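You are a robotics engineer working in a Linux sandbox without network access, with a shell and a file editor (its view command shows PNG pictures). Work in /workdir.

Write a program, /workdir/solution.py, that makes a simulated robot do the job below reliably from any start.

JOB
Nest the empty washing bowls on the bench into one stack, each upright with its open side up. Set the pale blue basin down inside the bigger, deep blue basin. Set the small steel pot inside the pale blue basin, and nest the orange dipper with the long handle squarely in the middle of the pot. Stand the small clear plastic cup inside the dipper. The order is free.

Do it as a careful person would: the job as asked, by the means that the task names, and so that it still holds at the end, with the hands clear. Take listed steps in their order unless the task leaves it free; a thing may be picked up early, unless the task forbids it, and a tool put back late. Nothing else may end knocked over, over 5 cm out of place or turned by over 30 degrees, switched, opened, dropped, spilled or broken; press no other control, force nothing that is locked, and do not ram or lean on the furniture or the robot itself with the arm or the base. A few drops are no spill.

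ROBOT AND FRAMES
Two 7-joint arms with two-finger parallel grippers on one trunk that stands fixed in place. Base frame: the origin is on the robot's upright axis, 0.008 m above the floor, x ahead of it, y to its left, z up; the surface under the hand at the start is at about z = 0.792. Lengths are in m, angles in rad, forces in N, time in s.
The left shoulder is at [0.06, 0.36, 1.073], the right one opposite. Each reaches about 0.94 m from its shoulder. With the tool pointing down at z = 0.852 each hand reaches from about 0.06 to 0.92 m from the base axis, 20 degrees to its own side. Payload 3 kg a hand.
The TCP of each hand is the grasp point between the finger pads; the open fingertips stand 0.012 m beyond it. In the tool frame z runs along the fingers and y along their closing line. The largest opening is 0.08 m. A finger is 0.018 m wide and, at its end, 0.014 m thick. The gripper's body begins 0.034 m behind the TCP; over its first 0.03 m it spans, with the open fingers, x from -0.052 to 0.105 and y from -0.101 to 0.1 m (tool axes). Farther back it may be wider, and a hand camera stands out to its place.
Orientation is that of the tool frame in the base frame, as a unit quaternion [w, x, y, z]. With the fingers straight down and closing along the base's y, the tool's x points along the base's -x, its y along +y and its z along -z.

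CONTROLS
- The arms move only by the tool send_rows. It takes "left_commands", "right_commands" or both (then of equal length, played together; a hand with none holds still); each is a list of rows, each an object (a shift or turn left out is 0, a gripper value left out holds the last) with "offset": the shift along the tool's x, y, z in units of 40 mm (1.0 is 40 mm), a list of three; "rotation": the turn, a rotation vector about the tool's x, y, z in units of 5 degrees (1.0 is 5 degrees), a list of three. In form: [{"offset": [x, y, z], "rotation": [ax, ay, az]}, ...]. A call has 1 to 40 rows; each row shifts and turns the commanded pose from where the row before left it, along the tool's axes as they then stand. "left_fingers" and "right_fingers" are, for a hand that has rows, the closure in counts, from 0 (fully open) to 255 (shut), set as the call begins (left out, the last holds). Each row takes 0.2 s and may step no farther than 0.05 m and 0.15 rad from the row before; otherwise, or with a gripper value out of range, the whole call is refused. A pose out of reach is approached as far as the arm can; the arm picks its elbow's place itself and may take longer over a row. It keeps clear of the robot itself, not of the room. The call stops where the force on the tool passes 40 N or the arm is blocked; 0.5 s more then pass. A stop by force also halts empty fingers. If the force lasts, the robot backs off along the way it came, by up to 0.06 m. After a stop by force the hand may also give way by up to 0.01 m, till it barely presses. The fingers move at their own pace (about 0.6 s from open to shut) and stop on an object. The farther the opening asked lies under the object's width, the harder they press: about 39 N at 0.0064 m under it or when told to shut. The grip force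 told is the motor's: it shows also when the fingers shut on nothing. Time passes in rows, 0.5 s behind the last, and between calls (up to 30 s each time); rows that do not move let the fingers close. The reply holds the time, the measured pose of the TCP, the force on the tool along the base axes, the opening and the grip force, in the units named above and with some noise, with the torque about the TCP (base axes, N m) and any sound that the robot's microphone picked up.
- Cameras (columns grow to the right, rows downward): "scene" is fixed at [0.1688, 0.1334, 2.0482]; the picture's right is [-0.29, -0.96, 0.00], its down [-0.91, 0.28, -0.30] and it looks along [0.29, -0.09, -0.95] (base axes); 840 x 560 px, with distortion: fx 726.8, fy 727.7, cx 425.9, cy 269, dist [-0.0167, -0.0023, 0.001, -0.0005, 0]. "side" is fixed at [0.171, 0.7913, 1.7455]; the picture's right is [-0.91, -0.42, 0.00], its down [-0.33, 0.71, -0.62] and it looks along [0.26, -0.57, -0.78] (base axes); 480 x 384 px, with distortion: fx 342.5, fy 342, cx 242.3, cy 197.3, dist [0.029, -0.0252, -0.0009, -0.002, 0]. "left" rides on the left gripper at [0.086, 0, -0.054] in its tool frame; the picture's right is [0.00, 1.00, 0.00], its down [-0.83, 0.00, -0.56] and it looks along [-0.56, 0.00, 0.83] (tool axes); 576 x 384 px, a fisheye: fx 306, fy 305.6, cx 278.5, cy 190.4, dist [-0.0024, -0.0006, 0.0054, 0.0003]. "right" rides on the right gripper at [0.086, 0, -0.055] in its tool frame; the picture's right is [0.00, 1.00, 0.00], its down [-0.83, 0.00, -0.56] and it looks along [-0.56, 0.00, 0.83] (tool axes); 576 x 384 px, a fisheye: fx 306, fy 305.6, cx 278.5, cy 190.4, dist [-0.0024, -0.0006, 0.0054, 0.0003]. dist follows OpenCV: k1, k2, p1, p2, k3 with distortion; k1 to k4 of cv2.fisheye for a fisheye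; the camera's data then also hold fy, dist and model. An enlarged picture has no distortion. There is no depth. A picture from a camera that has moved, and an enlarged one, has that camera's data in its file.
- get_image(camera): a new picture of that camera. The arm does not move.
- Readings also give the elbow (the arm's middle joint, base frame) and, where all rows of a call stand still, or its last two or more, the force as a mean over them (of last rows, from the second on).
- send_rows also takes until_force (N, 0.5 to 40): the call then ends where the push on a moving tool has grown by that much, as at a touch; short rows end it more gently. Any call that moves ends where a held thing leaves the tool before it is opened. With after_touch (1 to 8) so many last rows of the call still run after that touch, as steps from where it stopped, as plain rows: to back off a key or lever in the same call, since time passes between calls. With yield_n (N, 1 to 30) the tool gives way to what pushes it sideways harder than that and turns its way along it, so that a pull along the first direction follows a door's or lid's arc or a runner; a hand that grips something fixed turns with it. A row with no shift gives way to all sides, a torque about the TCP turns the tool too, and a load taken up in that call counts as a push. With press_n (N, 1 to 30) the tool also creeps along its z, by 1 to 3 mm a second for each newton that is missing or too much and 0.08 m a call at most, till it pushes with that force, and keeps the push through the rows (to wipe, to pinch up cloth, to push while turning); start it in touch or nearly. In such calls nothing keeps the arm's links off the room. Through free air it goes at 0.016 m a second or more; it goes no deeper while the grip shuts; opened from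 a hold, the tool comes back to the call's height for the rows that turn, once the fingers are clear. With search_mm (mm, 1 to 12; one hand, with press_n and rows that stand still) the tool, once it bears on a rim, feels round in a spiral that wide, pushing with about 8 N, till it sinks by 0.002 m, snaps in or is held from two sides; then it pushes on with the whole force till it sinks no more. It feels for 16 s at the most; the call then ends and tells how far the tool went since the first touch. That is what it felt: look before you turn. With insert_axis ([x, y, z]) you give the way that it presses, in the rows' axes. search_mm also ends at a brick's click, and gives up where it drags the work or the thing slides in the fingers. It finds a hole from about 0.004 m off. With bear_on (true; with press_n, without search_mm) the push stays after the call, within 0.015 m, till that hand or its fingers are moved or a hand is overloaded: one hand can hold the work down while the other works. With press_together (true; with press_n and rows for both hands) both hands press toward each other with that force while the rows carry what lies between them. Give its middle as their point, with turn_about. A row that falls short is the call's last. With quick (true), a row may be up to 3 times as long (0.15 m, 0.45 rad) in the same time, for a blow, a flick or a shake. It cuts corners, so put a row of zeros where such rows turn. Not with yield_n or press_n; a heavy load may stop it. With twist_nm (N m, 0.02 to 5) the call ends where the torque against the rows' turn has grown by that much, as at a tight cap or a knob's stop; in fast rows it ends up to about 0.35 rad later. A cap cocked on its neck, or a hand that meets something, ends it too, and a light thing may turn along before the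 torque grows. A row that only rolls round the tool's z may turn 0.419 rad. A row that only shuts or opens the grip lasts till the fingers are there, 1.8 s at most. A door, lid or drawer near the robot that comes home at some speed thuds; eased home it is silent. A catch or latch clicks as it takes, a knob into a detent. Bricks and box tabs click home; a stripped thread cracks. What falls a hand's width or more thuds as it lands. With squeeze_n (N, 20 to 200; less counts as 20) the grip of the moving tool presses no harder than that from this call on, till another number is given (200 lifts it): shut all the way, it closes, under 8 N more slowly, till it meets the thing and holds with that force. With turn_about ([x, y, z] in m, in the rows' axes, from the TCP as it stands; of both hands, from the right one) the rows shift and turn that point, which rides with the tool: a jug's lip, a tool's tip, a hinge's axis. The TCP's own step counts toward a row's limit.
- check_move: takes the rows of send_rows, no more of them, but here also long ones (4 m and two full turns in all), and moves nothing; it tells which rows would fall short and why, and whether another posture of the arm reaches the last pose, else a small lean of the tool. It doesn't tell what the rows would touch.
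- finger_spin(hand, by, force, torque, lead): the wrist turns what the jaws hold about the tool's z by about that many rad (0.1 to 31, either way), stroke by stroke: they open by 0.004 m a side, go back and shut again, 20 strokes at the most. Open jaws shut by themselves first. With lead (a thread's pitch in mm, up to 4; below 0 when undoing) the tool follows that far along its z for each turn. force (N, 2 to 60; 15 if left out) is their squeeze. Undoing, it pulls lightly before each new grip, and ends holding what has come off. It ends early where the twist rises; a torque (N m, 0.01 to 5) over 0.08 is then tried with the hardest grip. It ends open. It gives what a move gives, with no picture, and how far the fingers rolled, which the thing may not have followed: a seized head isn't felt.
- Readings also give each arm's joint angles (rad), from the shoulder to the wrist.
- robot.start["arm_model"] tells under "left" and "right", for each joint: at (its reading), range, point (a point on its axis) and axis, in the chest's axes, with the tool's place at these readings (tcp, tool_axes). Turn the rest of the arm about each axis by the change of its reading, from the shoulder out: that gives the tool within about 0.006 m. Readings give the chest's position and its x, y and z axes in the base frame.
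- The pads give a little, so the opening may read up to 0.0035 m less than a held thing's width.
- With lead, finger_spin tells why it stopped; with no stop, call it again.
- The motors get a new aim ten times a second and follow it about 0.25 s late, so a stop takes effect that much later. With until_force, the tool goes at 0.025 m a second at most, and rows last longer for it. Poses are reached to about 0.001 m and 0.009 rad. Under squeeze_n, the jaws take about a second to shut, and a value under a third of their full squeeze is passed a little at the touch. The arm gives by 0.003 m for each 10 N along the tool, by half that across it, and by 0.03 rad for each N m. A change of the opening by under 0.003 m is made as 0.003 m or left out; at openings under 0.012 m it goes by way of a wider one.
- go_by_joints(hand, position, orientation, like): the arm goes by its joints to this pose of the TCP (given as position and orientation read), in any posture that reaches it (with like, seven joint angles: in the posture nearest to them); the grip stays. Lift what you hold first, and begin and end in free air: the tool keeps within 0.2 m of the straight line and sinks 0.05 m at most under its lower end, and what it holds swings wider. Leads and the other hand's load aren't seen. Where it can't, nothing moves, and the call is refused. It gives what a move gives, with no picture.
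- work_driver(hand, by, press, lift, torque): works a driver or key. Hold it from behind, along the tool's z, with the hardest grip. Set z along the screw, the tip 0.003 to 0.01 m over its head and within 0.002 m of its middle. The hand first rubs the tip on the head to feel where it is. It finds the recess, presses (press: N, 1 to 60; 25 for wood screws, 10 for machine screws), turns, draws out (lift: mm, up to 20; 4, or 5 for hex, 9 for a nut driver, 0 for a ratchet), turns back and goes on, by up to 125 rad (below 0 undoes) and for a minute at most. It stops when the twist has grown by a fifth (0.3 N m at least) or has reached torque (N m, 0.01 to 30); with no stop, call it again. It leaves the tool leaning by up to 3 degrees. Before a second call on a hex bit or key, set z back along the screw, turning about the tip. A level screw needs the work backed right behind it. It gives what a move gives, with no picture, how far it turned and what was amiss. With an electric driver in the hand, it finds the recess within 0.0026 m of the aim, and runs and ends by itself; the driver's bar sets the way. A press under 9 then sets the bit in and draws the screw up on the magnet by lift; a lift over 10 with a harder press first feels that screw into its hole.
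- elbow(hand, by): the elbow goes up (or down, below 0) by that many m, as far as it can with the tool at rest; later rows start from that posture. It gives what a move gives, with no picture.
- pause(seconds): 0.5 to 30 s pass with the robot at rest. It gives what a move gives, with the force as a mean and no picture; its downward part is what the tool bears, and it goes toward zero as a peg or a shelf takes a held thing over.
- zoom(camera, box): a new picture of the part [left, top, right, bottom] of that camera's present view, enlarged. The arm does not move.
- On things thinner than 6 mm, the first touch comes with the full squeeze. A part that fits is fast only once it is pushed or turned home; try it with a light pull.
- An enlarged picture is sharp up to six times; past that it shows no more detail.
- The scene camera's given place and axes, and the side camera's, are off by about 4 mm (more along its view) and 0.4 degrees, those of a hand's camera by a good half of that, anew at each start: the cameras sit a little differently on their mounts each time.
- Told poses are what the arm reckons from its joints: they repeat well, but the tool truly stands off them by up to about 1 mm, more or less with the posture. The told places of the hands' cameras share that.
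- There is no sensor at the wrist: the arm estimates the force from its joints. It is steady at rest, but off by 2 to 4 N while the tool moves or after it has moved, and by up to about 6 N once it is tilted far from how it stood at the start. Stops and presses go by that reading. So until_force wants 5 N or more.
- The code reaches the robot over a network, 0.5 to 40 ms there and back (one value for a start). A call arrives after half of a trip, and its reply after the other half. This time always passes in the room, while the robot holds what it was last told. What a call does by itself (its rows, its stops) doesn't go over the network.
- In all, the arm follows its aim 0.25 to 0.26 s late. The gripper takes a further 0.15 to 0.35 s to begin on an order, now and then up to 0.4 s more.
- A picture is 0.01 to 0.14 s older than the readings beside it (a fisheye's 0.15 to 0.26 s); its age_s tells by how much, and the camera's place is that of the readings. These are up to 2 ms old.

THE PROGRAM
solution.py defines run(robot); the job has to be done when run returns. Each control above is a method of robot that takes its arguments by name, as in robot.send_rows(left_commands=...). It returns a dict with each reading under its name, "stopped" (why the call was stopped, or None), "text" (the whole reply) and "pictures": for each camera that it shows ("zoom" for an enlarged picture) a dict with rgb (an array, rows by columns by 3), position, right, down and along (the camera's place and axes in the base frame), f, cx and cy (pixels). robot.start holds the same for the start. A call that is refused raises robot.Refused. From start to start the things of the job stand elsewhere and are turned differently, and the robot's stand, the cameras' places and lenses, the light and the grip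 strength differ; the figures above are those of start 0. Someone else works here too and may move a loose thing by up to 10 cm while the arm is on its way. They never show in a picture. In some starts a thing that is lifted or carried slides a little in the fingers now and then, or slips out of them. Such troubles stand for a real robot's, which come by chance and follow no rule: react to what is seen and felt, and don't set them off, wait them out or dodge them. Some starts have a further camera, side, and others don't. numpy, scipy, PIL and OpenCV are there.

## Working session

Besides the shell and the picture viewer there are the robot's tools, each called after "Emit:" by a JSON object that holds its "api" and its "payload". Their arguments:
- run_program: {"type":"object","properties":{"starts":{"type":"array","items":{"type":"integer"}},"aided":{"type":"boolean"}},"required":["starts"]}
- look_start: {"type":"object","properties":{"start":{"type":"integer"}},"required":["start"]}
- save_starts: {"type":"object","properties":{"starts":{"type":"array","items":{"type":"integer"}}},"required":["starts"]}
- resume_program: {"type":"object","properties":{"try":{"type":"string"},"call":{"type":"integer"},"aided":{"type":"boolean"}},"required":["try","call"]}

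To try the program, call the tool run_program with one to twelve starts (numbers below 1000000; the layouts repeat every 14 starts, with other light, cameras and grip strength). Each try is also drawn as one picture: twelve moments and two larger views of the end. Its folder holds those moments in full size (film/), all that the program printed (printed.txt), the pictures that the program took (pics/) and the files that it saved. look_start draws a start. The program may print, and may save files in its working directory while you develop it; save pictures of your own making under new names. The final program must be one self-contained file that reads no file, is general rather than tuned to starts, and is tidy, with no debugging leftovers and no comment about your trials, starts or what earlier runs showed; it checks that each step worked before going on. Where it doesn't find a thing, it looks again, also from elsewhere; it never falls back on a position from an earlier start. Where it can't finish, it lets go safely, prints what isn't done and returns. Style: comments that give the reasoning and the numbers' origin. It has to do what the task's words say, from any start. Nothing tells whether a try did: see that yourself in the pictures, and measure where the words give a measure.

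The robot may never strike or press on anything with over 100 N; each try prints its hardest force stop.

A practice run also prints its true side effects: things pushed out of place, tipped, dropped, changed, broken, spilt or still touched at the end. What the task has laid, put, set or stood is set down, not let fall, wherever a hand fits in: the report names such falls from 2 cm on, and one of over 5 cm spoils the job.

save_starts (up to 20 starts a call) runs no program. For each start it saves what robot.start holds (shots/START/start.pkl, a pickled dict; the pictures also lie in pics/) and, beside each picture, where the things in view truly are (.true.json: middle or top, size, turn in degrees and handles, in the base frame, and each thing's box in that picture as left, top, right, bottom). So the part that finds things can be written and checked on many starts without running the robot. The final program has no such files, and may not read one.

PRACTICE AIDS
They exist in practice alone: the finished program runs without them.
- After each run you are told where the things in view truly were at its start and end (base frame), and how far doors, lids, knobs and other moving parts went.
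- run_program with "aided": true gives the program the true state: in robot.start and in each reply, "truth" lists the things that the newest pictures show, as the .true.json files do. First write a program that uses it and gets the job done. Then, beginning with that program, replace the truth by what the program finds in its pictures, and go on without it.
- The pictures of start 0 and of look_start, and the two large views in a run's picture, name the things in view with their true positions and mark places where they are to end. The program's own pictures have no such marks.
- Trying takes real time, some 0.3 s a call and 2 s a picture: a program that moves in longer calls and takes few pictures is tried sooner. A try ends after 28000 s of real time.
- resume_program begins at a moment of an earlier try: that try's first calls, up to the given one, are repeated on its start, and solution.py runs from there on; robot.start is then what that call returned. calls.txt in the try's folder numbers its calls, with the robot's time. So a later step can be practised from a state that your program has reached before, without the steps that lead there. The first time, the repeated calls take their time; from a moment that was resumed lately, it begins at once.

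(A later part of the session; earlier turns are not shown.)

Emit:
{"api": "run_program", "payload": {"starts": [3,4,6], "aided": true}}

```text
start 3: the program ran to its end; ended at 244 s after 119 calls; force stops 0; side effects: none; picture: runs/012_start3/film.png
truly, at the start (base frame, m): pale blue basin middle [0.65, -0.141, 0.856], turned -86.0 degrees; big blue basin middle [0.526, 0.369, 0.879], turned -1.0 degrees; steel pot middle [0.419, -0.008, 0.817], turned -86.0 degrees; orange water dipper middle [0.441, -0.291, 0.837], turned -86.0 degrees; clear dosing cup middle [0.304, 0.786, 0.826], turned 54.0 degrees; green spout cap middle [0.881, -0.253, 1.022], turned -96.0 degrees
truly, at the end (base frame, m): pale blue basin middle [0.511, 0.365, 0.86], turned -93.0 degrees; big blue basin middle [0.526, 0.369, 0.879], turned -1.0 degrees; steel pot middle [0.526, 0.387, 0.825], turned -50.0 degrees; orange water dipper middle [0.509, 0.337, 0.849], turned -104.0 degrees; clear dosing cup middle [0.517, 0.378, 0.842], turned 53.0 degrees; crumpled tissue middle [0.552, 0.774, 0.797], its own corners [[0.564, 0.721, 0.815], [0.548, 0.698, 0.791], [0.551, 0.848, 0.791], [0.558, 0.845, 0.817]], 29% lying open; sponge middle [0.654, -0.592, 0.807]; blue bench drawer middle [0.471, 0.559, 0.659], slid to 0.0 (shut 0.0, open 0.33)
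truly, parts that move: blue bench drawer slides from 0 (shut) to 330 (open) mm: 0 at the start, 0 to 0 on the way, 0 at the end; spray bottle trigger turns from 0 (shut) to 20 (open) degrees: -0 at the start, -0 to -0 on the way, -0 at the end; green bench drawer slides from 0 (shut) to 330 (open) mm: 0 at the start, 0 to 0 on the way, 0 at the end; yellow bench drawer slides from 0 (shut) to 330 (open) mm: 0 at the start, 0 to 0 on the way, 0 at the end
Looking again: the left hand did not arrive: stopped in row 5 (left hand): the held thing left the tool; the commanded pose is now the measured one.
Looking again: the steel pot is not in the fingers.

start 4: the program ran to its end; ended at 200 s after 100 calls; force stops 0; side effects: none; picture: runs/012_start4/film.png
truly, at the start (base frame, m): pale blue basin middle [0.597, -0.215, 0.858], turned -94.0 degrees; big blue basin middle [0.597, 0.256, 0.881], turned -94.0 degrees; steel pot middle [0.387, -0.051, 0.818], turned -94.0 degrees; orange water dipper middle [0.368, -0.543, 0.839], turned -136.0 degrees; clear dosing cup middle [0.489, 0.722, 0.828], turned 30.0 degrees
truly, at the end (base frame, m): pale blue basin middle [0.606, 0.251, 0.862], turned -49.0 degrees; big blue basin middle [0.597, 0.256, 0.881], turned -94.0 degrees; steel pot middle [0.625, 0.27, 0.826], turned -78.0 degrees; orange water dipper middle [0.578, 0.243, 0.851], turned -151.0 degrees; clear dosing cup middle [0.618, 0.261, 0.844], turned 25.0 degrees; sponge middle [0.538, -0.662, 0.809]; crumpled tissue middle [0.624, 0.632, 0.799], its own corners [[0.628, 0.579, 0.817], [0.61, 0.558, 0.793], [0.634, 0.705, 0.793], [0.64, 0.702, 0.819]], 29% lying open
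truly, parts that move: green bench drawer slides from 0 (shut) to 330 (open) mm: 0 at the start, 0 to 0 on the way, 0 at the end; blue bench drawer slides from 0 (shut) to 330 (open) mm: 0 at the start, 0 to 0 on the way, 0 at the end

start 6: the program ran to its end; ended at 438 s after 257 calls; force stops 0; side effects: dose cup is still touched; picture: runs/012_start6/film.png
truly, at the start (base frame, m): pale blue basin middle [0.619, -0.177, 0.872], turned -86.0 degrees; big blue basin middle [0.556, 0.29, 0.895], turned -86.0 degrees; steel pot middle [0.389, -0.043, 0.832], turned -86.0 degrees; orange water dipper middle [0.409, -0.325, 0.852], turned -86.0 degrees; clear dosing cup middle [0.427, 0.758, 0.841], turned -58.0 degrees; green spout cap middle [0.85, -0.291, 1.037], turned -96.0 degrees; cream cleaner middle [0.856, 0.383, 1.565], turned -83.0 degrees; conditioner bottle middle [0.865, 0.256, 1.56], turned -88.0 degrees; cream cleaner middle [0.848, 0.483, 1.565], turned -91.0 degrees
truly, at the end (base frame, m): pale blue basin middle [0.572, 0.277, 0.876], turned -26.0 degrees; big blue basin middle [0.556, 0.29, 0.895], turned -86.0 degrees; steel pot middle [0.581, 0.3, 0.84], turned -83.0 degrees; orange water dipper middle [0.617, 0.269, 0.874], turned -41.0 degrees; clear dosing cup middle [0.348, -0.637, 1.059], turned -79.0 degrees; crumpled tissue middle [0.529, 0.724, 0.813], its own corners [[0.54, 0.672, 0.83], [0.524, 0.649, 0.806], [0.528, 0.798, 0.806], [0.535, 0.795, 0.832]], 29% lying open; sponge middle [0.621, -0.628, 0.822]; crumpled tissue middle [0.622, 0.782, 0.842], its own corners [[0.637, 0.767, 0.806], [0.615, 0.72, 0.806], [0.57, 0.802, 0.889], [0.644, 0.858, 0.81]], 71% lying open; blue bench drawer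 middle [0.446, 0.51, 0.675], slid to 0.0 (shut 0.0, open 0.33)
truly, parts that move: green bench drawer slides from 0 (shut) to 330 (open) mm: 0 at the start, 0 to 0 on the way, 0 at the end; yellow bench drawer slides from 0 (shut) to 330 (open) mm: 0 at the start, 0 to 0 on the way, 0 at the end; spray bottle trigger turns from 0 (shut) to 20 (open) degrees: -0 at the start, -0 to -0 on the way, -0 at the end; blue bench drawer slides from 0 (shut) to 330 (open) mm: 0 at the start, 0 to 0 on the way, 0 at the end
Not done: the clear cup is not nested in the orange dipper.
```

```bash
cd /workdir && cat dev/src/01_head.py dev/src/02_shapes.py
```

```text
"""Nest five washing bowls into one stack: big basin, pale basin, steel pot, dipper, clear cup.

Every bowl is modelled as a thin cone with a floor and a rim. The hand cameras find a bowl by
matching that model's outline to the edges in their pictures: on the bench, in the fingers and
in the stack. Each bowl is pinched by its wall, carried over, lowered until it touches and let
go. After every step the program looks at what really happened and goes on from there.
"""
import itertools
from dataclasses import dataclass, replace

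import cv2
import numpy as np
from scipy.spatial.transform import Rotation

DEG = np.pi / 180
UP = np.array([0.0, 0.0, 1.0])


# ---------------------------------------------------------------------------------------------
# Poses are 4 x 4 matrices. The helpers also take arrays of arguments and give arrays of poses.
# ---------------------------------------------------------------------------------------------

def shift(x=0.0, y=0.0, z=0.0):
    vector = np.stack(np.broadcast_arrays(x, y, z), -1)
    pose = np.tile(np.eye(4), vector.shape[:-1] + (1, 1))
    pose[..., :3, 3] = vector
    return pose


def turn(x=0.0, y=0.0, z=0.0):
    """The pose turned by the rotation vector (x, y, z)."""
    vector = np.stack(np.broadcast_arrays(x, y, z), -1).astype(float)
    pose = np.tile(np.eye(4), vector.shape[:-1] + (1, 1))
    matrices = Rotation.from_rotvec(vector.reshape(-1, 3)).as_matrix()
    pose[..., :3, :3] = matrices.reshape(vector.shape[:-1] + (3, 3))
    return pose


def inverse(pose):
    return np.linalg.inv(pose)


def apply(pose, points):
    return points @ np.swapaxes(pose[..., :3, :3], -1, -2) + pose[..., None, :3, 3]


def unit(vectors):
    return vectors / (np.linalg.norm(vectors, axis=-1, keepdims=True) + 1e-12)


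def heading(vector):
    return np.arctan2(vector[..., 1], vector[..., 0])


def wrap(angle):
    return (angle + np.pi) % (2 * np.pi) - np.pi


def tilt_of(pose):
    return np.arccos(np.clip(pose[2, 2], -1, 1))


def turn_between(a, b):
    """Rotation vector from pose a to pose b, in a's axes."""
    return Rotation.from_matrix(a[:3, :3].T @ b[:3, :3]).as_rotvec()


def at_height(pose, z):
    return shift(z=z - pose[..., 2, 3]) @ pose


def ring(radius, z, count):
    angles = np.arange(count) * 2 * np.pi / count
    return np.stack([radius * np.cos(angles), radius * np.sin(angles), np.full(count, z)], -1)


DOWN = turn(y=np.pi)  # the tool with its fingers straight down and its camera toward the robot


# ---------------------------------------------------------------------------------------------
# The bowls. A bowl's frame has its origin under the middle of its floor, z toward the opening
# and x along the handle. Only the proportions are taken from here; the cameras measure the size.
# ---------------------------------------------------------------------------------------------

FLOOR = 0.004  # thickness of every bowl's floor
WALL = 0.003  # and of its wall


@dataclass(frozen=True)
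class Shape:
    name: str
    foot: float  # radius of the wall's middle at the foot
    rim: float  # radius of the rim's middle line
    height: float  # height of that line
    lip: float  # half the rim's thickness; the basins' rims are rolled
    blueness: tuple  # range of (blue - red) / (blue + red), wide enough for any colour cast
    handle: tuple = None  # its root, its tip and its radius
    clear: bool = False

    @property
    def slope(self):
        """The rim is flush with the wall's inside."""
        return (self.rim - self.lip + WALL / 2 - self.foot) / self.height

    def radius_at(self, z):
        return self.foot + self.slope * z


BIG = Shape("big blue basin", 0.167, 0.240, 0.165, 0.0085, (0.35, 1.0))
PALE = Shape("pale blue basin", 0.113, 0.1765, 0.121, 0.007, (0.05, 0.5))
POT = Shape("steel pot", 0.064, 0.0665, 0.050, 0.0017, (-0.35, 0.35))
DIPPER = Shape("orange dipper", 0.048, 0.0615, 0.0845, 0.0015, (-1.0, -0.3),
               handle=((0.061, 0, 0.075), (0.170, 0, 0.082), 0.009))
CUP = Shape("clear cup", 0.0218, 0.0297, 0.0695, 0.001, (-1.0, 1.0), clear=True)
ORDER = (BIG, PALE, POT, DIPPER, CUP)


@dataclass(frozen=True, eq=False)
class Bowl:
    """A bowl as it was seen; match is the share of its outline that the pictures confirmed."""
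    shape: Shape
    pose: np.ndarray
    scale: float = 1.0
    match: float = 0.0

    @property
    def place(self):
        return self.pose[:3, 3]

    @property
    def middle(self):
        return self.point(0, 0, self.shape.height / 2)

    def point(self, x, y, z):
        return apply(self.pose, self.scale * np.array([[x, y, z]]))[0]

    def local(self, points):
        return apply(inverse(self.pose), points) / self.scale


def first_hit(shape, eye, rays):
    """The least t at which eye + t * ray meets the bowl, all in the bowl's frame."""
    ex, ey, ez = np.moveaxis(eye, -1, 0)
    x, y, z = np.moveaxis(rays, -1, 0)
    eye_radius = shape.radius_at(ez)
    a = x * x + y * y - (shape.slope * z) ** 2
    b = ex * x + ey * y - eye_radius * shape.slope * z
    c = ex * ex + ey * ey - eye_radius ** 2
    least = np.full(x.shape, np.inf, np.float32)
    with np.errstate(invalid="ignore", divide="ignore"):
        root = np.sqrt(b * b - a * c)
        for t in ((-b - root) / a, (-b + root) / a):
            height = ez + t * z
            least = np.where((t > 0) & (t < least) & (height > 0) & (height < shape.height),
                             t, least)
        # The floor is a disc; a flat ring stands in for the rim.
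        for height, inner, outer in ((FLOOR / 2, 0, shape.foot),
                                     (shape.height, shape.rim - shape.lip, shape.rim + shape.lip)):
            t = (height - ez) / z
            radius = np.hypot(ex + t * x, ey + t * y)
            least = np.where((t > 0) & (t < least) & (radius >= inner) & (radius < outer), t, least)
    return least


def outline(shape, eyes, count):
    """The edges that a bowl shows to each of the eyes: points, tangents and whether in sight."""
    eye = eyes[:, None, :]
    parts = []

    def tube_edge(middle, along, radius):
        parts.append((middle + radius * unit(np.cross(middle - eye, along)), along, True))

    # The rim's inner edge is left out: it has the bowl's own colour on both sides.
    around = np.cross(UP, ring(1, 0, count))
    tube_edge(ring(shape.rim, shape.height, count), around, shape.lip)
    parts.append((ring(shape.foot + WALL / 2, 0.001, count), around, True))
    parts.append((ring(shape.radius_at(FLOOR) - WALL / 2, FLOOR, count), around, True))

    # The wall's two contour lines lie where the line of sight grazes the cone.
    grazing = shape.radius_at(eye[..., 2]) / (np.hypot(eye[..., 0], eye[..., 1]) + 1e-9)
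    heights = np.linspace(0.1, 0.9, count // 4) * (shape.height - shape.lip)
    radii = shape.radius_at(heights) + WALL / 2
    for sign in (-1, 1):
        angle = np.arctan2(eye[..., 1], eye[..., 0]) + sign * np.arccos(np.clip(grazing, -1, 1))
        outward = np.stack([np.cos(angle), np.sin(angle), 0 * angle], -1)
        parts.append((outward * radii[:, None] + UP * heights[:, None],
                      outward * shape.slope + UP, np.abs(grazing) < 1))

    if shape.handle:
        root, tip, radius = shape.handle
        for side in (-radius, radius):
            tube_edge(np.linspace(root, tip, count // 3 + 1)[1:], unit(np.subtract(tip, root)), side)

    sizes = [(len(eyes), part[0].shape[-2]) for part in parts]
    points, tangents = (
        np.concatenate([np.broadcast_to(part[i], size + (3,)) for part, size in zip(parts, sizes)],
                       1, dtype=np.float32) for i in (0, 1))
    exists = np.concatenate([np.broadcast_to(part[2], size) for part, size in zip(parts, sizes)], 1)
    eye = eye.astype(np.float32)
    rays = points - eye
    # A point is hidden when its own bowl lies more than 5 mm in front of it.
    hidden = (1 - first_hit(shape, eye, rays)) * np.linalg.norm(rays, axis=-1) > 0.005
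    return points, tangents, exists & (shape.clear | ~hidden)
```

```bash
cd /workdir && cat dev/src/03_vision.py
```

```text
# ---------------------------------------------------------------------------------------------
# Seeing
# ---------------------------------------------------------------------------------------------

def hand_boxes(opening):
    """The hand as boxes (low corner, high corner) in the tool frame: fingers, then the rest.

    A finger is 14 mm thick at its end and thickens to 26 mm toward the gripper's body.
    """
    fingers = []
    for back, front, thickness in ((0.0, 0.012, 0.017), (-0.018, 0.0, 0.023),
                                   (-0.034, -0.018, 0.026)):
        for near in (opening / 2, -opening / 2 - thickness):
            fingers.append(((-0.0105, near, back), (0.0105, near + thickness, front)))
    return fingers, [((-0.022, -0.101, -0.100), (0.022, 0.101, -0.034)),  # the body's ends
                     ((-0.032, -0.070, -0.125), (0.032, 0.070, -0.034)),  # its middle
                     ((-0.052, -0.022, -0.085), (0.105, 0.022, -0.034)),  # the camera's mount
                     ((-0.050, -0.050, -0.290), (0.050, 0.050, -0.100))]  # the wrist


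def climb(merit, size, blurs):
    """Maximise merit(trials, blur) over vectors whose parts are expected within about +-1.

    A cloud of trials moves to its best fifth and takes on that fifth's form, which copes with
    narrow valleys such as that between distance and size.
    """
    random = np.random.default_rng(0)
    mean, cloud = np.zeros(size), np.eye(size)
    for blur in np.repeat(blurs, 7):
        trials = random.multivariate_normal(mean, cloud, 150)
        # The slight pull toward zero settles what the pictures leave open.
        merits = merit(trials, blur) - 0.002 * (trials ** 2).sum(1)
        best = trials[np.argsort(-merits)[:30]] - mean
        cloud = 0.3 * cloud + 0.7 * best.T @ best / len(best) + 1e-6 * np.eye(size)
        mean = mean + best.mean(0)
    return mean


class View:
    """One picture of a hand camera, prepared for matching outlines."""

    def __init__(self, picture, tool, opening, mount_error=(0, 0, 0)):
        self.picture, self.tool, self.opening = picture, tool, opening
        self.eye = picture["position"] + tool[:3, :3] @ mount_error
        self.axes = np.array([picture["right"], picture["down"], picture["along"]], float)
        rgb = cv2.GaussianBlur(picture["rgb"].astype(np.float32), (0, 0), 1.0)
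        self.size = rgb.shape[:2]
        self.blueness = (rgb[..., 2] - rgb[..., 0]) / (rgb[..., 2] + rgb[..., 0] + 8)
        self.edges = self._edges(rgb)
        self.rays = self._rays()
        self.open_view = self._open_view()
        self._fields = {}

    def _bend(self, angle):
        """The fisheye's radius in focal lengths for a ray this far off its axis."""
        return angle * np.polyval([*self.picture["dist"][::-1], 1], angle * angle).astype(angle.dtype)

    def project(self, points):
        """Column and row of points that are given in the camera's axes."""
        x, y, z = np.moveaxis(points.astype(np.float32), -1, 0)
        off_axis = np.hypot(x, y) + 1e-9
        gain = self._bend(np.arctan2(off_axis, z)) / off_axis
        data = self.picture
        return (np.float32(data["cx"]) + np.float32(data["f"]) * gain * x,
                np.float32(data["cy"]) + np.float32(data["fy"]) * gain * y)

    def pixels(self, points):
        return self.project((points - self.eye) @ self.axes.T)

    def _rays(self):
        rows, columns = np.indices(self.size)
        x = (columns - self.picture["cx"]) / self.picture["f"]
        y = (rows - self.picture["cy"]) / self.picture["fy"]
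        radius = np.hypot(x, y) + 1e-9
        angles = np.linspace(0, 1.5, 100)
        angle = np.interp(radius, self._bend(angles), angles)
        gain = np.sin(angle) / radius
        return (np.stack([x * gain, y * gain, np.cos(angle)], -1) @ self.axes).astype(np.float32)

    @staticmethod
    def _edges(rgb):
        """Thin edges as (cos, sin) of twice their normal's angle, so texture cancels out.

        The weight saturates a little above the grain: the clear cup's faint edges then count
        nearly as much as the basins' strong ones.
        """
        gx, gy = (cv2.Scharr(rgb, cv2.CV_32F, *order) / 32 for order in ((1, 0), (0, 1)))
        xx, yy, xy = (gx * gx).mean(-1), (gy * gy).mean(-1), (gx * gy).mean(-1)
        energy = xx + yy
        normal = np.arctan2(2 * xy, xx - yy) / 2
        rows, columns = np.indices(energy.shape, np.float32)

        def beside(step):
            return cv2.remap(energy, columns + step * np.cos(normal), rows + step * np.sin(normal),
                             cv2.INTER_LINEAR, borderMode=cv2.BORDER_REPLICATE)

        crest = (energy >= beside(1)) & (energy > beside(-1))
        # A soft shadow is as steep four pixels to either side; a real edge is not.
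        shading = np.minimum(beside(4), beside(-4))
        grain = max(4 * np.percentile(energy, 30), 1.0)
        weight = crest / (energy + 2 * shading + grain)
        return np.stack([(xx - yy) * weight, 2 * xy * weight], -1).astype(np.float32)

    def field(self, blur):
        """The edges spread over about blur pixels; a clean edge keeps the value 1 on its crest."""
        if blur not in self._fields:
            spread = cv2.GaussianBlur(self.edges, (0, 0), blur) * (blur * np.sqrt(2 * np.pi))
            self._fields[blur] = spread.astype(np.float32)
        return self._fields[blur]

    def agreement(self, points, tangents, blur):
        """Pixels of model points (camera axes), and how well an edge runs along each (up to 1)."""
        u, v = self.project(points)
        du, dv = np.subtract(self.project(points + 0.001 * tangents), (u, v))
        field = cv2.remap(self.field(blur), u, v, cv2.INTER_LINEAR)
        along = ((field[..., 0] * (dv * dv - du * du) - field[..., 1] * 2 * du * dv)
                 / (du * du + dv * dv + 1e-9))
        return u, v, np.tanh(1.5 * along)

    def _open_view(self):
        """False where the camera's own hand fills the picture."""
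        mask = np.ones(self.size, np.uint8)
        fingers, _ = hand_boxes(self.opening)
        for box in fingers:
            corners = apply(self.tool, np.array(list(itertools.product(*zip(*box)))))
            hull = cv2.convexHull(np.stack(self.pixels(corners), -1).round().astype(np.int32))
            cv2.fillConvexPoly(mask, hull, 0)
        return cv2.erode(mask, np.ones((7, 7), np.uint8)) > 0

    def sight(self, others):
        """How far each pixel can see before the hand or one of the other bowls is in the way."""
        reach = np.where(self.open_view, 9, 0).astype(np.float32)
        for bowl in others:
            if not bowl.shape.clear:
                rays = self.rays @ bowl.pose[:3, :3].astype(np.float32)
                eye = bowl.local(self.eye[None])[0].astype(np.float32)
                reach = np.minimum(reach, np.float32(bowl.scale) * first_hit(bowl.shape, eye, rays))
        # Widened a little, so that a bowl in front does not lend its edges to one behind.
        return cv2.erode(reach, np.ones((5, 5), np.uint8))


def mount_error(views):
    """How far a hand camera sits from its told place (tool axes), going by the finger pads.

    The told place is some 2 to 4 mm off, which would be half of the room left in the stack.
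    """
    # Four crisp edges of a black rubber pad, with y counted from its gripping face.
    corners = np.array([(0.0088, 0.001, 0.0095), (0.0088, 0.0088, 0.0095),
                        (0.0088, 0.0088, -0.0055), (-0.0088, 0.0088, -0.0055),
                        (-0.0088, 0.001, -0.0055)])
    pad = np.linspace(corners[:-1], corners[1:], 8, axis=1)[:, 1:-1].reshape(-1, 3)
    along = np.repeat(unit(np.diff(corners, axis=0)), 6, axis=0)

    def merit(trials, blur):
        total = 0
        for view in views:
            points, tangents = (np.concatenate([half, half * (1, -1, 1)])
                                for half in (pad + (0, view.opening / 2, 0), along))
            points = apply(view.tool, points - 0.004 * trials[:, None]) - view.eye
            tangents = tangents @ view.tool[:3, :3].T
            total += view.agreement(points @ view.axes.T, tangents @ view.axes.T, blur)[2].mean(1)
        return total / len(views)

    return 0.004 * climb(merit, 3, (6, 3, 1.5))


class Matcher:
    """Rates poses of one bowl by how well its outline lies on the edges of some views."""

    def __init__(self, shape, views, others=()):
        self.shape = shape
        self.views = [(view, view.sight(others)) for view in views]

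    def rate(self, poses, scales, blur, count=48):
        """Mean agreement (0 to 1) of the outline's visible points, for each pose."""
        scales = np.broadcast_to(scales, len(poses))
        agreement, seen = np.zeros((2, len(poses)))
        for view, sight in self.views:
            away = poses[:, :3, 3] - view.eye
            eyes = -np.einsum("nij,ni->nj", poses[:, :3, :3], away) / scales[:, None]
            points, tangents, visible = outline(self.shape, eyes, count)
            to_camera = (view.axes @ poses[:, :3, :3] * scales[:, None, None]).astype(np.float32)
            to_camera = np.swapaxes(to_camera, 1, 2)
            points = points @ to_camera + (away @ view.axes.T)[:, None].astype(np.float32)
            u, v, along = view.agreement(points, tangents @ to_camera, blur)
            # Outside the picture the sight reads 0, so such points don't count either.
            visible &= (np.linalg.norm(points, axis=-1)
                        < cv2.remap(sight, u, v, cv2.INTER_NEAREST) + 0.012)
            agreement += (along * visible).sum(1)
            seen += visible.sum(1)
        # The added count keeps a few lucky points from outweighing a whole outline.
        return agreement / (seen + 0.25 * count)

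    def has_colour(self, poses):
        """For each pose: whether half of some spots on the wall show the bowl's colour."""
        z = 0.8 * self.shape.height
        spots = apply(poses, ring(self.shape.radius_at(z) - 0.005, z, 6))
        low, high = self.shape.blueness
        right, seen = np.zeros((2, len(poses)))
        for view, sight in self.views:
            u, v = (np.round(value).astype(int) for value in view.pixels(spots))
            inside = (u >= 0) & (u < view.size[1]) & (v >= 0) & (v < view.size[0])
            u, v = u * inside, v * inside
            visible = inside & (np.linalg.norm(spots - view.eye, axis=-1) < sight[v, u] + 0.012)
            right += (visible & (view.blueness[v, u] > low) & (view.blueness[v, u] < high)).sum(1)
            seen += visible.sum(1)
        return (right > 0) & (2 * right >= seen)

    def refine(self, bowl, spread, blurs=(10, 5, 2.5, 1.5), frame=None):
        """Climb from a guess to the best matching pose near it.

        spread holds the expected errors: x, y, z, turns about x, y, z and relative size. They
        count in the bowl's own frame unless another one is given.
        """
        frame = bowl.pose if frame is None else frame

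        def varied(steps):
            errors = (steps * spread).T
            return (frame @ shift(*errors[:3]) @ turn(*errors[3:6]) @ inverse(frame) @ bowl.pose,
                    bowl.scale * (1 + errors[6]))

        best = climb(lambda steps, blur: self.rate(*varied(steps), blur), 7, blurs)
        poses, scales = varied(best[None])
        return Bowl(self.shape, poses[0], scales[0], self.rate(poses, scales, 2)[0])

    def search(self, poses, scale, spread, tries):
        """Refine the best few of many guesses; gives the best result."""
        poses = poses[self.has_colour(poses)]
        if not len(poses):
            return Bowl(self.shape, np.eye(4))
        merit = np.concatenate([self.rate(poses[i:i + 2000], scale, 4, 16)
                                for i in range(0, len(poses), 2000)])
        results = []
        for _ in range(tries):
            best = poses[np.argmax(merit)]
            results.append(self.refine(Bowl(self.shape, best, scale), spread, (3, 1.5)))
            # The next try starts 2 cm away or turned by some 30 degrees at least.
            merit[(np.linalg.norm(poses[:, :3, 3] - best[:3, 3], axis=1) < 0.02)
                  & (np.linalg.norm(poses[:, :3, :3] - best[:3, :3], axis=(1, 2)) < 0.7)] = -1
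        return max(results, key=lambda bowl: bowl.match)


FAIR, GOOD = 0.42, 0.55  # a true fit matches 0.55 to 0.8, a chance one mostly under 0.4
UPRIGHT = 6 * DEG


def standing_spread(shape, z, size=0.0):
    return np.array([0.006, 0.006, z, 0, 0, 0.06 if shape.handle else 0, size])


class Scene:
    """What is known of the bench and the bowls."""

    def __init__(self):
        self.bench = 0.80  # a first guess from the robot's description; the first views measure it
        self.bowls = {}
        self.first_seen = {}
        self.lost_at = {}

    def others(self, shape):
        return [bowl for bowl in self.bowls.values() if bowl.shape is not shape]

    def lose(self, shape, pose):
        self.bowls.pop(shape, None)
        self.lost_at[shape] = pose[:3, 3]

    def support(self, shape, x, y):
        """The height on which a bowl stands at (x, y): the bench and the floors beneath it."""
        floors = [np.hypot(x - bowl.place[0], y - bowl.place[1]) < bowl.scale * bowl.shape.foot
                  for bowl in self.bowls.values() if bowl.shape.rim > shape.rim]
        return self.bench + FLOOR * np.sum(floors, axis=0)

    def _search(self, matcher, low, high):
        """The best fit of a bowl that stands anywhere between two corners."""
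        shape, known = matcher.shape, self.first_seen.get(matcher.shape)
        x, y = np.mgrid[low[0]:high[0]:0.008, low[1]:high[1]:0.008].reshape(2, -1)
        poses = shift(x, y, self.support(shape, x, y))
        if shape.handle:
            poses = poses[matcher.has_colour(poses), None] @ turn(z=np.arange(0, 360, 6) * DEG)
        spread = standing_spread(shape, 0.003) if known else standing_spread(shape, 0.008, 0.03)
        return matcher.search(poses.reshape(-1, 4, 4), known.scale if known else 1.0, spread, 3)

    def find(self, shape, views):
        """Search the whole bench within the arms' reach; gives whether the bowl was found."""
        bowl = self._search(Matcher(shape, views, self.others(shape)), (0.2, -0.95), (0.95, 0.95))
        if bowl.match < GOOD:
            self.bowls.pop(shape, None)
            return False
        self.bowls[shape] = bowl
        if shape not in self.first_seen:
            self.first_seen[shape] = bowl
            self.bench = np.median([seen.place[2] for seen in self.first_seen.values()])
        return True

    def track(self, shape, views):
        """Measure a resting bowl again; gives whether the views showed it."""
        before = self.bowls[shape]
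        matcher = Matcher(shape, views, self.others(shape))
        # One view cannot tell size from distance.
        bowl = matcher.refine(before, standing_spread(shape, 0.003, 0.01 * (len(views) > 1)))
        if bowl.match < GOOD:  # someone may have moved it, by up to 0.1 m
            found = self._search(matcher, before.place - 0.12, before.place + 0.12)
            if found.match > max(bowl.match + 0.1, GOOD):
                bowl = found
        if bowl.match > FAIR:
            self.bowls[shape] = bowl
        return bowl.match > FAIR
```

```bash
cd /workdir && cat dev/src/04_arm.py dev/src/05_plan.py
```

```text
# ---------------------------------------------------------------------------------------------
# Moving
# ---------------------------------------------------------------------------------------------

# Lengths of a 0.2 s row. Even a blind hit at the near pace stays far under 100 N.
FREE_PACE, NEAR_PACE, TOUCH_PACE = 0.035, 0.014, 0.004
TOUCH = 6  # N; the arm's estimate of the force wanders by up to 4 N while it moves


class Setback(Exception):
    """A step did not go as planned, so the state of the work has to be looked at again."""


class Arm:
    """One arm with its gripper and its camera."""

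    def __init__(self, robot, side):
        self.robot, self.side = robot, side
        start = robot.start
        self.shoulder = np.add(start["chest position"],
                               np.dot(start["arm_model"][side]["point"][0], start["chest axes"]))
        self.outward = np.sign(self.shoulder[1])
        self.mount_error = np.zeros(3)
        self._read(start)

    def _read(self, reply):
        w, x, y, z = reply[self.side + "_orientation"]
        self.pose = (shift(*reply[self.side + "_position"])
                     @ turn(*Rotation.from_quat([x, y, z, w]).as_rotvec()))
        self.opening = reply[self.side + "_opening"]

    def _posture(self, poses):
        """The distance from shoulder to wrist, and the last joint's angle from mid-range.

        By the arm's model the wrist lies 0.207 m behind the TCP and 0.088 m off the tool's axis,
        and the hand is mounted 45 degrees off the middle of the last joint's range.
        """
        shoulder = apply(inverse(poses), self.shoulder[None])[..., 0, :]
        x, y, z = np.moveaxis(shoulder, -1, 0)
        return (np.hypot(np.hypot(x, y) - 0.088, z + 0.207),
                wrap(heading(shoulder) + self.outward * 45 * DEG))

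    def strain(self, poses):
        """A cost that is about 0 for easy poses and infinite for those out of reach.

        The straight arm spans 0.72 m, and the last joint turns 164 degrees either way.
        """
        span, twist = self._posture(poses)
        cost = (np.maximum(np.abs(span - 0.5) - 0.12, 0) / 0.06) ** 2 + (twist / (130 * DEG)) ** 4
        return np.where((span < 0.712) & (np.abs(twist) < 150 * DEG), cost, np.inf)

    def line(self, start, end, pace=FREE_PACE, turn_pace=0.14):
        """Poses along a straight line; the hand turns the way round that its last joint allows."""
        whole = end[:3, :3] @ start[:3, :3].T
        yaw = np.arctan2(whole[1, 0] - whole[0, 1], whole[0, 0] + whole[1, 1])
        if abs(yaw) > 20 * DEG:
            before, after = (self._posture(pose)[1] + heading(pose[:3, 3] - self.shoulder)
                             for pose in (start, end))
            yaw = after - before + wrap(yaw - (after - before))
        lean = turn_between(turn(z=yaw) @ start, end)
        count = 1 + int(max(np.linalg.norm(end[:3, 3] - start[:3, 3]) / pace,
                            (abs(yaw) + np.linalg.norm(lean)) / turn_pace))
        shares = np.arange(1, count + 1) / count
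        poses = turn(z=yaw * shares) @ start @ turn(*np.outer(lean, shares))
        poses[:, :3, 3] = start[:3, 3] + np.outer(shares, end[:3, 3] - start[:3, 3])
        return list(poses)

    def _rows(self, waypoints, pace, turn_pace):
        poses = [self.pose]
        for waypoint in waypoints:
            poses += self.line(poses[-1], waypoint, pace, turn_pace)
        return [{"offset": ((inverse(a) @ b)[:3, 3] / 0.04).tolist(),
                 "rotation": (turn_between(a, b) / (5 * DEG)).tolist()}
                for a, b in zip(poses, poses[1:])]

    def _send(self, rows, **options):
        """Play rows, 40 to a call; gives the reason if the robot stopped them."""
        for first in range(0, len(rows), 40):
            reply = self.robot.send_rows(**{self.side + "_commands": rows[first:first + 40]},
                                         **options)
            self._read(reply)
            if reply["stopped"]:
                return reply["stopped"]
        return None

    def reaches(self, *waypoints):
        rows = self._rows(waypoints, 0.3, 1.0)
        try:
            reply = self.robot.check_move(**{self.side + "_commands": rows})
        except self.robot.Refused:
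            return False
        return "fall short" not in reply["text"]

    def move(self, *waypoints, pace=FREE_PACE):
        # A picture is up to 0.26 s old; after two still rows it shows the hand at rest.
        stopped = self._send(self._rows(waypoints, pace, min(0.14, 10 * pace)) + [{}] * 2)
        if stopped or np.linalg.norm(self.pose[:3, 3] - waypoints[-1][:3, 3]) > 0.012:
            raise Setback(f"the {self.side} hand did not arrive: {stopped or 'it fell short'}")

    def feel(self, *waypoints):
        """Move slowly; gives whether a touch ended the move."""
        stopped = self._send(self._rows(waypoints, TOUCH_PACE, 0.04), until_force=TOUCH)
        if stopped and "as was asked" not in stopped:
            raise Setback(f"the {self.side} hand was stopped: {stopped}")
        return bool(stopped)

    @property
    def holds_something(self):
        """For shut jaws: empty they read 0, on the thinnest wall nearly 3 mm."""
        return self.opening > 0.001

    def set_jaws(self, opening, squeeze=200):
        # Four still rows and the call's last 0.5 s cover the gripper's delay and its stroke.
        self._send([{}] * 4, squeeze_n=squeeze,
                   **{self.side + "_fingers": round(255 * (1 - opening / 0.08))})

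    def look(self):
        picture = self.robot.get_image(camera=self.side)["pictures"][self.side]
        return View(picture, self.pose, self.opening, self.mount_error)


# ---------------------------------------------------------------------------------------------
# Planning
# ---------------------------------------------------------------------------------------------

@dataclass(frozen=True)
class Handling:
    """How a bowl is taken and set into the one beneath it."""
    depth: float  # of the pinch under the rim: the pads lie flat on the wall, clear of the lip
    gap: float  # opening of the jaws before and after; the bowl beneath leaves no room for more
    squeeze: float  # N; 200 is the full grip, 20 the lightest
    tolerance: float  # how far it may end from the middle of the bowl beneath
    tip: float = 0.0  # it is lowered with the pinched side raised, to make room for the hand
    aside: float = 0.0  # or this far off the middle, to make room for the outer finger


HANDLING = {
    PALE: Handling(0.014, 0.044, 200, 0.035, tip=15 * DEG, aside=-0.012),
    POT: Handling(0.015, 0.030, 200, 0.050, tip=4 * DEG),
    DIPPER: Handling(0.015, 0.026, 200, 0.006),
    CUP: Handling(0.011, 0.016, 20, 0.020, aside=0.011),
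}

# The dipper's handle reaches 0.02 m farther than the pale basin's wall allows at its height, so
# the dipper can stand squarely in the pot only if the pot stands off the basin's middle.
POT_OFFSET = 0.026

YAWS = turn(z=np.arange(0, 360, 15) * DEG)


def hand_frame(opening):
    """Points every 5 mm along the edges of the hand's boxes."""
    points = []
    for box in sum(hand_boxes(opening), []):
        corners = np.array(list(itertools.product(*zip(*box))))
        for a, b in itertools.combinations(corners, 2):
            if np.count_nonzero(a != b) == 1:
                points.append(np.linspace(a, b, 2 + int(np.linalg.norm(b - a) / 0.005)))
    return np.concatenate(points)


def bowl_frame(bowl):
    """Points on a bowl's outside, in its own frame."""
    shape = bowl.shape
    points = [ring(shape.radius_at(z) + WALL / 2, z, 72) for z in np.linspace(0, shape.height, 5)]
    points.append(ring(shape.rim + shape.lip, shape.height, 72))
    if shape.handle:
        root, tip, radius = shape.handle
        points += [middle + ring(radius, 0, 8)[:, ::-1] for middle in np.linspace(root, tip, 20)]
    return bowl.scale * np.concatenate(points)


def distance_to(bowl, points):
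    shape = bowl.shape
    local = bowl.local(points)
    radius, z = np.hypot(local[..., 0], local[..., 1]), local[..., 2]
    nearest = np.clip((z + (radius - shape.foot) * shape.slope) / (1 + shape.slope ** 2),
                      0, shape.height)
    distances = [np.hypot(radius - shape.radius_at(nearest), z - nearest) - WALL / 2,
                 np.hypot(np.maximum(radius - shape.foot, 0), z - FLOOR / 2) - FLOOR / 2,
                 np.hypot(radius - shape.rim, z - shape.height) - 1.5 * shape.lip]
    if shape.handle:
        root, tip, thickness = shape.handle
        along = np.subtract(tip, root)
        share = np.clip((local - root) @ along / (along @ along), 0, 1)
        distances.append(np.linalg.norm(local - root - share[..., None] * along, axis=-1) - thickness)
    return bowl.scale * np.min(distances, axis=0)


def room(poses, frame, bowls, bench=-np.inf):
    """For each pose of a frame of points: the least distance to the bowls and the bench."""
    # Many of the planner's choices share a pose, since the bowls are round.
    distinct, index = np.unique(poses.reshape(-1, 16).round(5), axis=0, return_inverse=True)
    least = []
    for first in range(0, len(distinct), 100):
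        points = apply(distinct[first:first + 100].reshape(-1, 4, 4), frame)
        gaps = [points[..., 2] - bench] + [distance_to(bowl, points) for bowl in bowls]
        least.append(np.min(gaps, axis=(0, 2)))
    return np.concatenate(least)[index].reshape(poses.shape[:-2])


def tightness(gaps):
    """A cost for passing things closely; under 3 mm the cameras' error could mean a touch."""
    return np.where(gaps > 0.003, (np.maximum(0.02 - gaps, 0) / 0.008) ** 2, np.inf)


def cheapest(costs):
    """Indices of a few finite costs to try in turn: the best ones, then ever less alike ones."""
    order = np.argsort(costs, axis=None)[:np.isfinite(costs).sum()]
    return [np.unravel_index(order[rank], costs.shape)
            for rank in (0, 1, 2, 4, 8, 16, 32, 64) if rank < len(order)]


@dataclass(frozen=True, eq=False)
class Grips:
    """Ways to take a bowl, as tool poses in its frame."""
    picks: np.ndarray  # while the jaws shut
    holds: np.ndarray  # once it hangs in them
    costs: np.ndarray
    gap: float


def combinations_of(*degrees):
    return (np.ravel(values) * DEG for values in np.meshgrid(*degrees))


def pinches(bowl):
    """Grips on the wall, with one finger inside and one outside.

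    Pitching the hand about its closing line lengthens the reach or gets at a fallen bowl. Rolling
    it inward gets it past a neighbour; the bowl then swings into line as it is lifted.
    """
    shape, how = bowl.shape, HANDLING[bowl.shape]
    around, side, pitch, roll = combinations_of(range(0, 360, 15), (-90, 90), range(-45, 46, 15),
                                                (0, 12, 24))
    z = shape.height - how.depth
    wall = (turn(z=around) @ shift(bowl.scale * shape.radius_at(z), 0, bowl.scale * z)
            @ turn(y=np.arctan(shape.slope)))
    jaws = turn(z=side) @ DOWN @ turn(y=pitch)
    return Grips(wall @ turn(y=-roll) @ jaws, wall @ jaws,
                 (np.abs(pitch) + 2 * roll) / (8 * DEG), how.gap)


def tipped(bowl, holds, tip, aside, roll=0.0):
    """Tool poses, in the frame of the bowl's goal, that hold it tipped onto its far foot edge."""
    tcp = np.moveaxis(holds[..., :3, 3], -1, 0)
    toward_hand = turn(z=heading(holds[..., :3, 3]))
    foot = bowl.scale * bowl.shape.foot
    tipping = toward_hand @ shift(-aside - foot) @ turn(y=-tip) @ shift(foot) @ inverse(toward_hand)
    rolling = shift(*tcp) @ toward_hand @ turn(y=-roll) @ inverse(toward_hand) @ shift(*-tcp)
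    return tipping @ rolling @ holds
```

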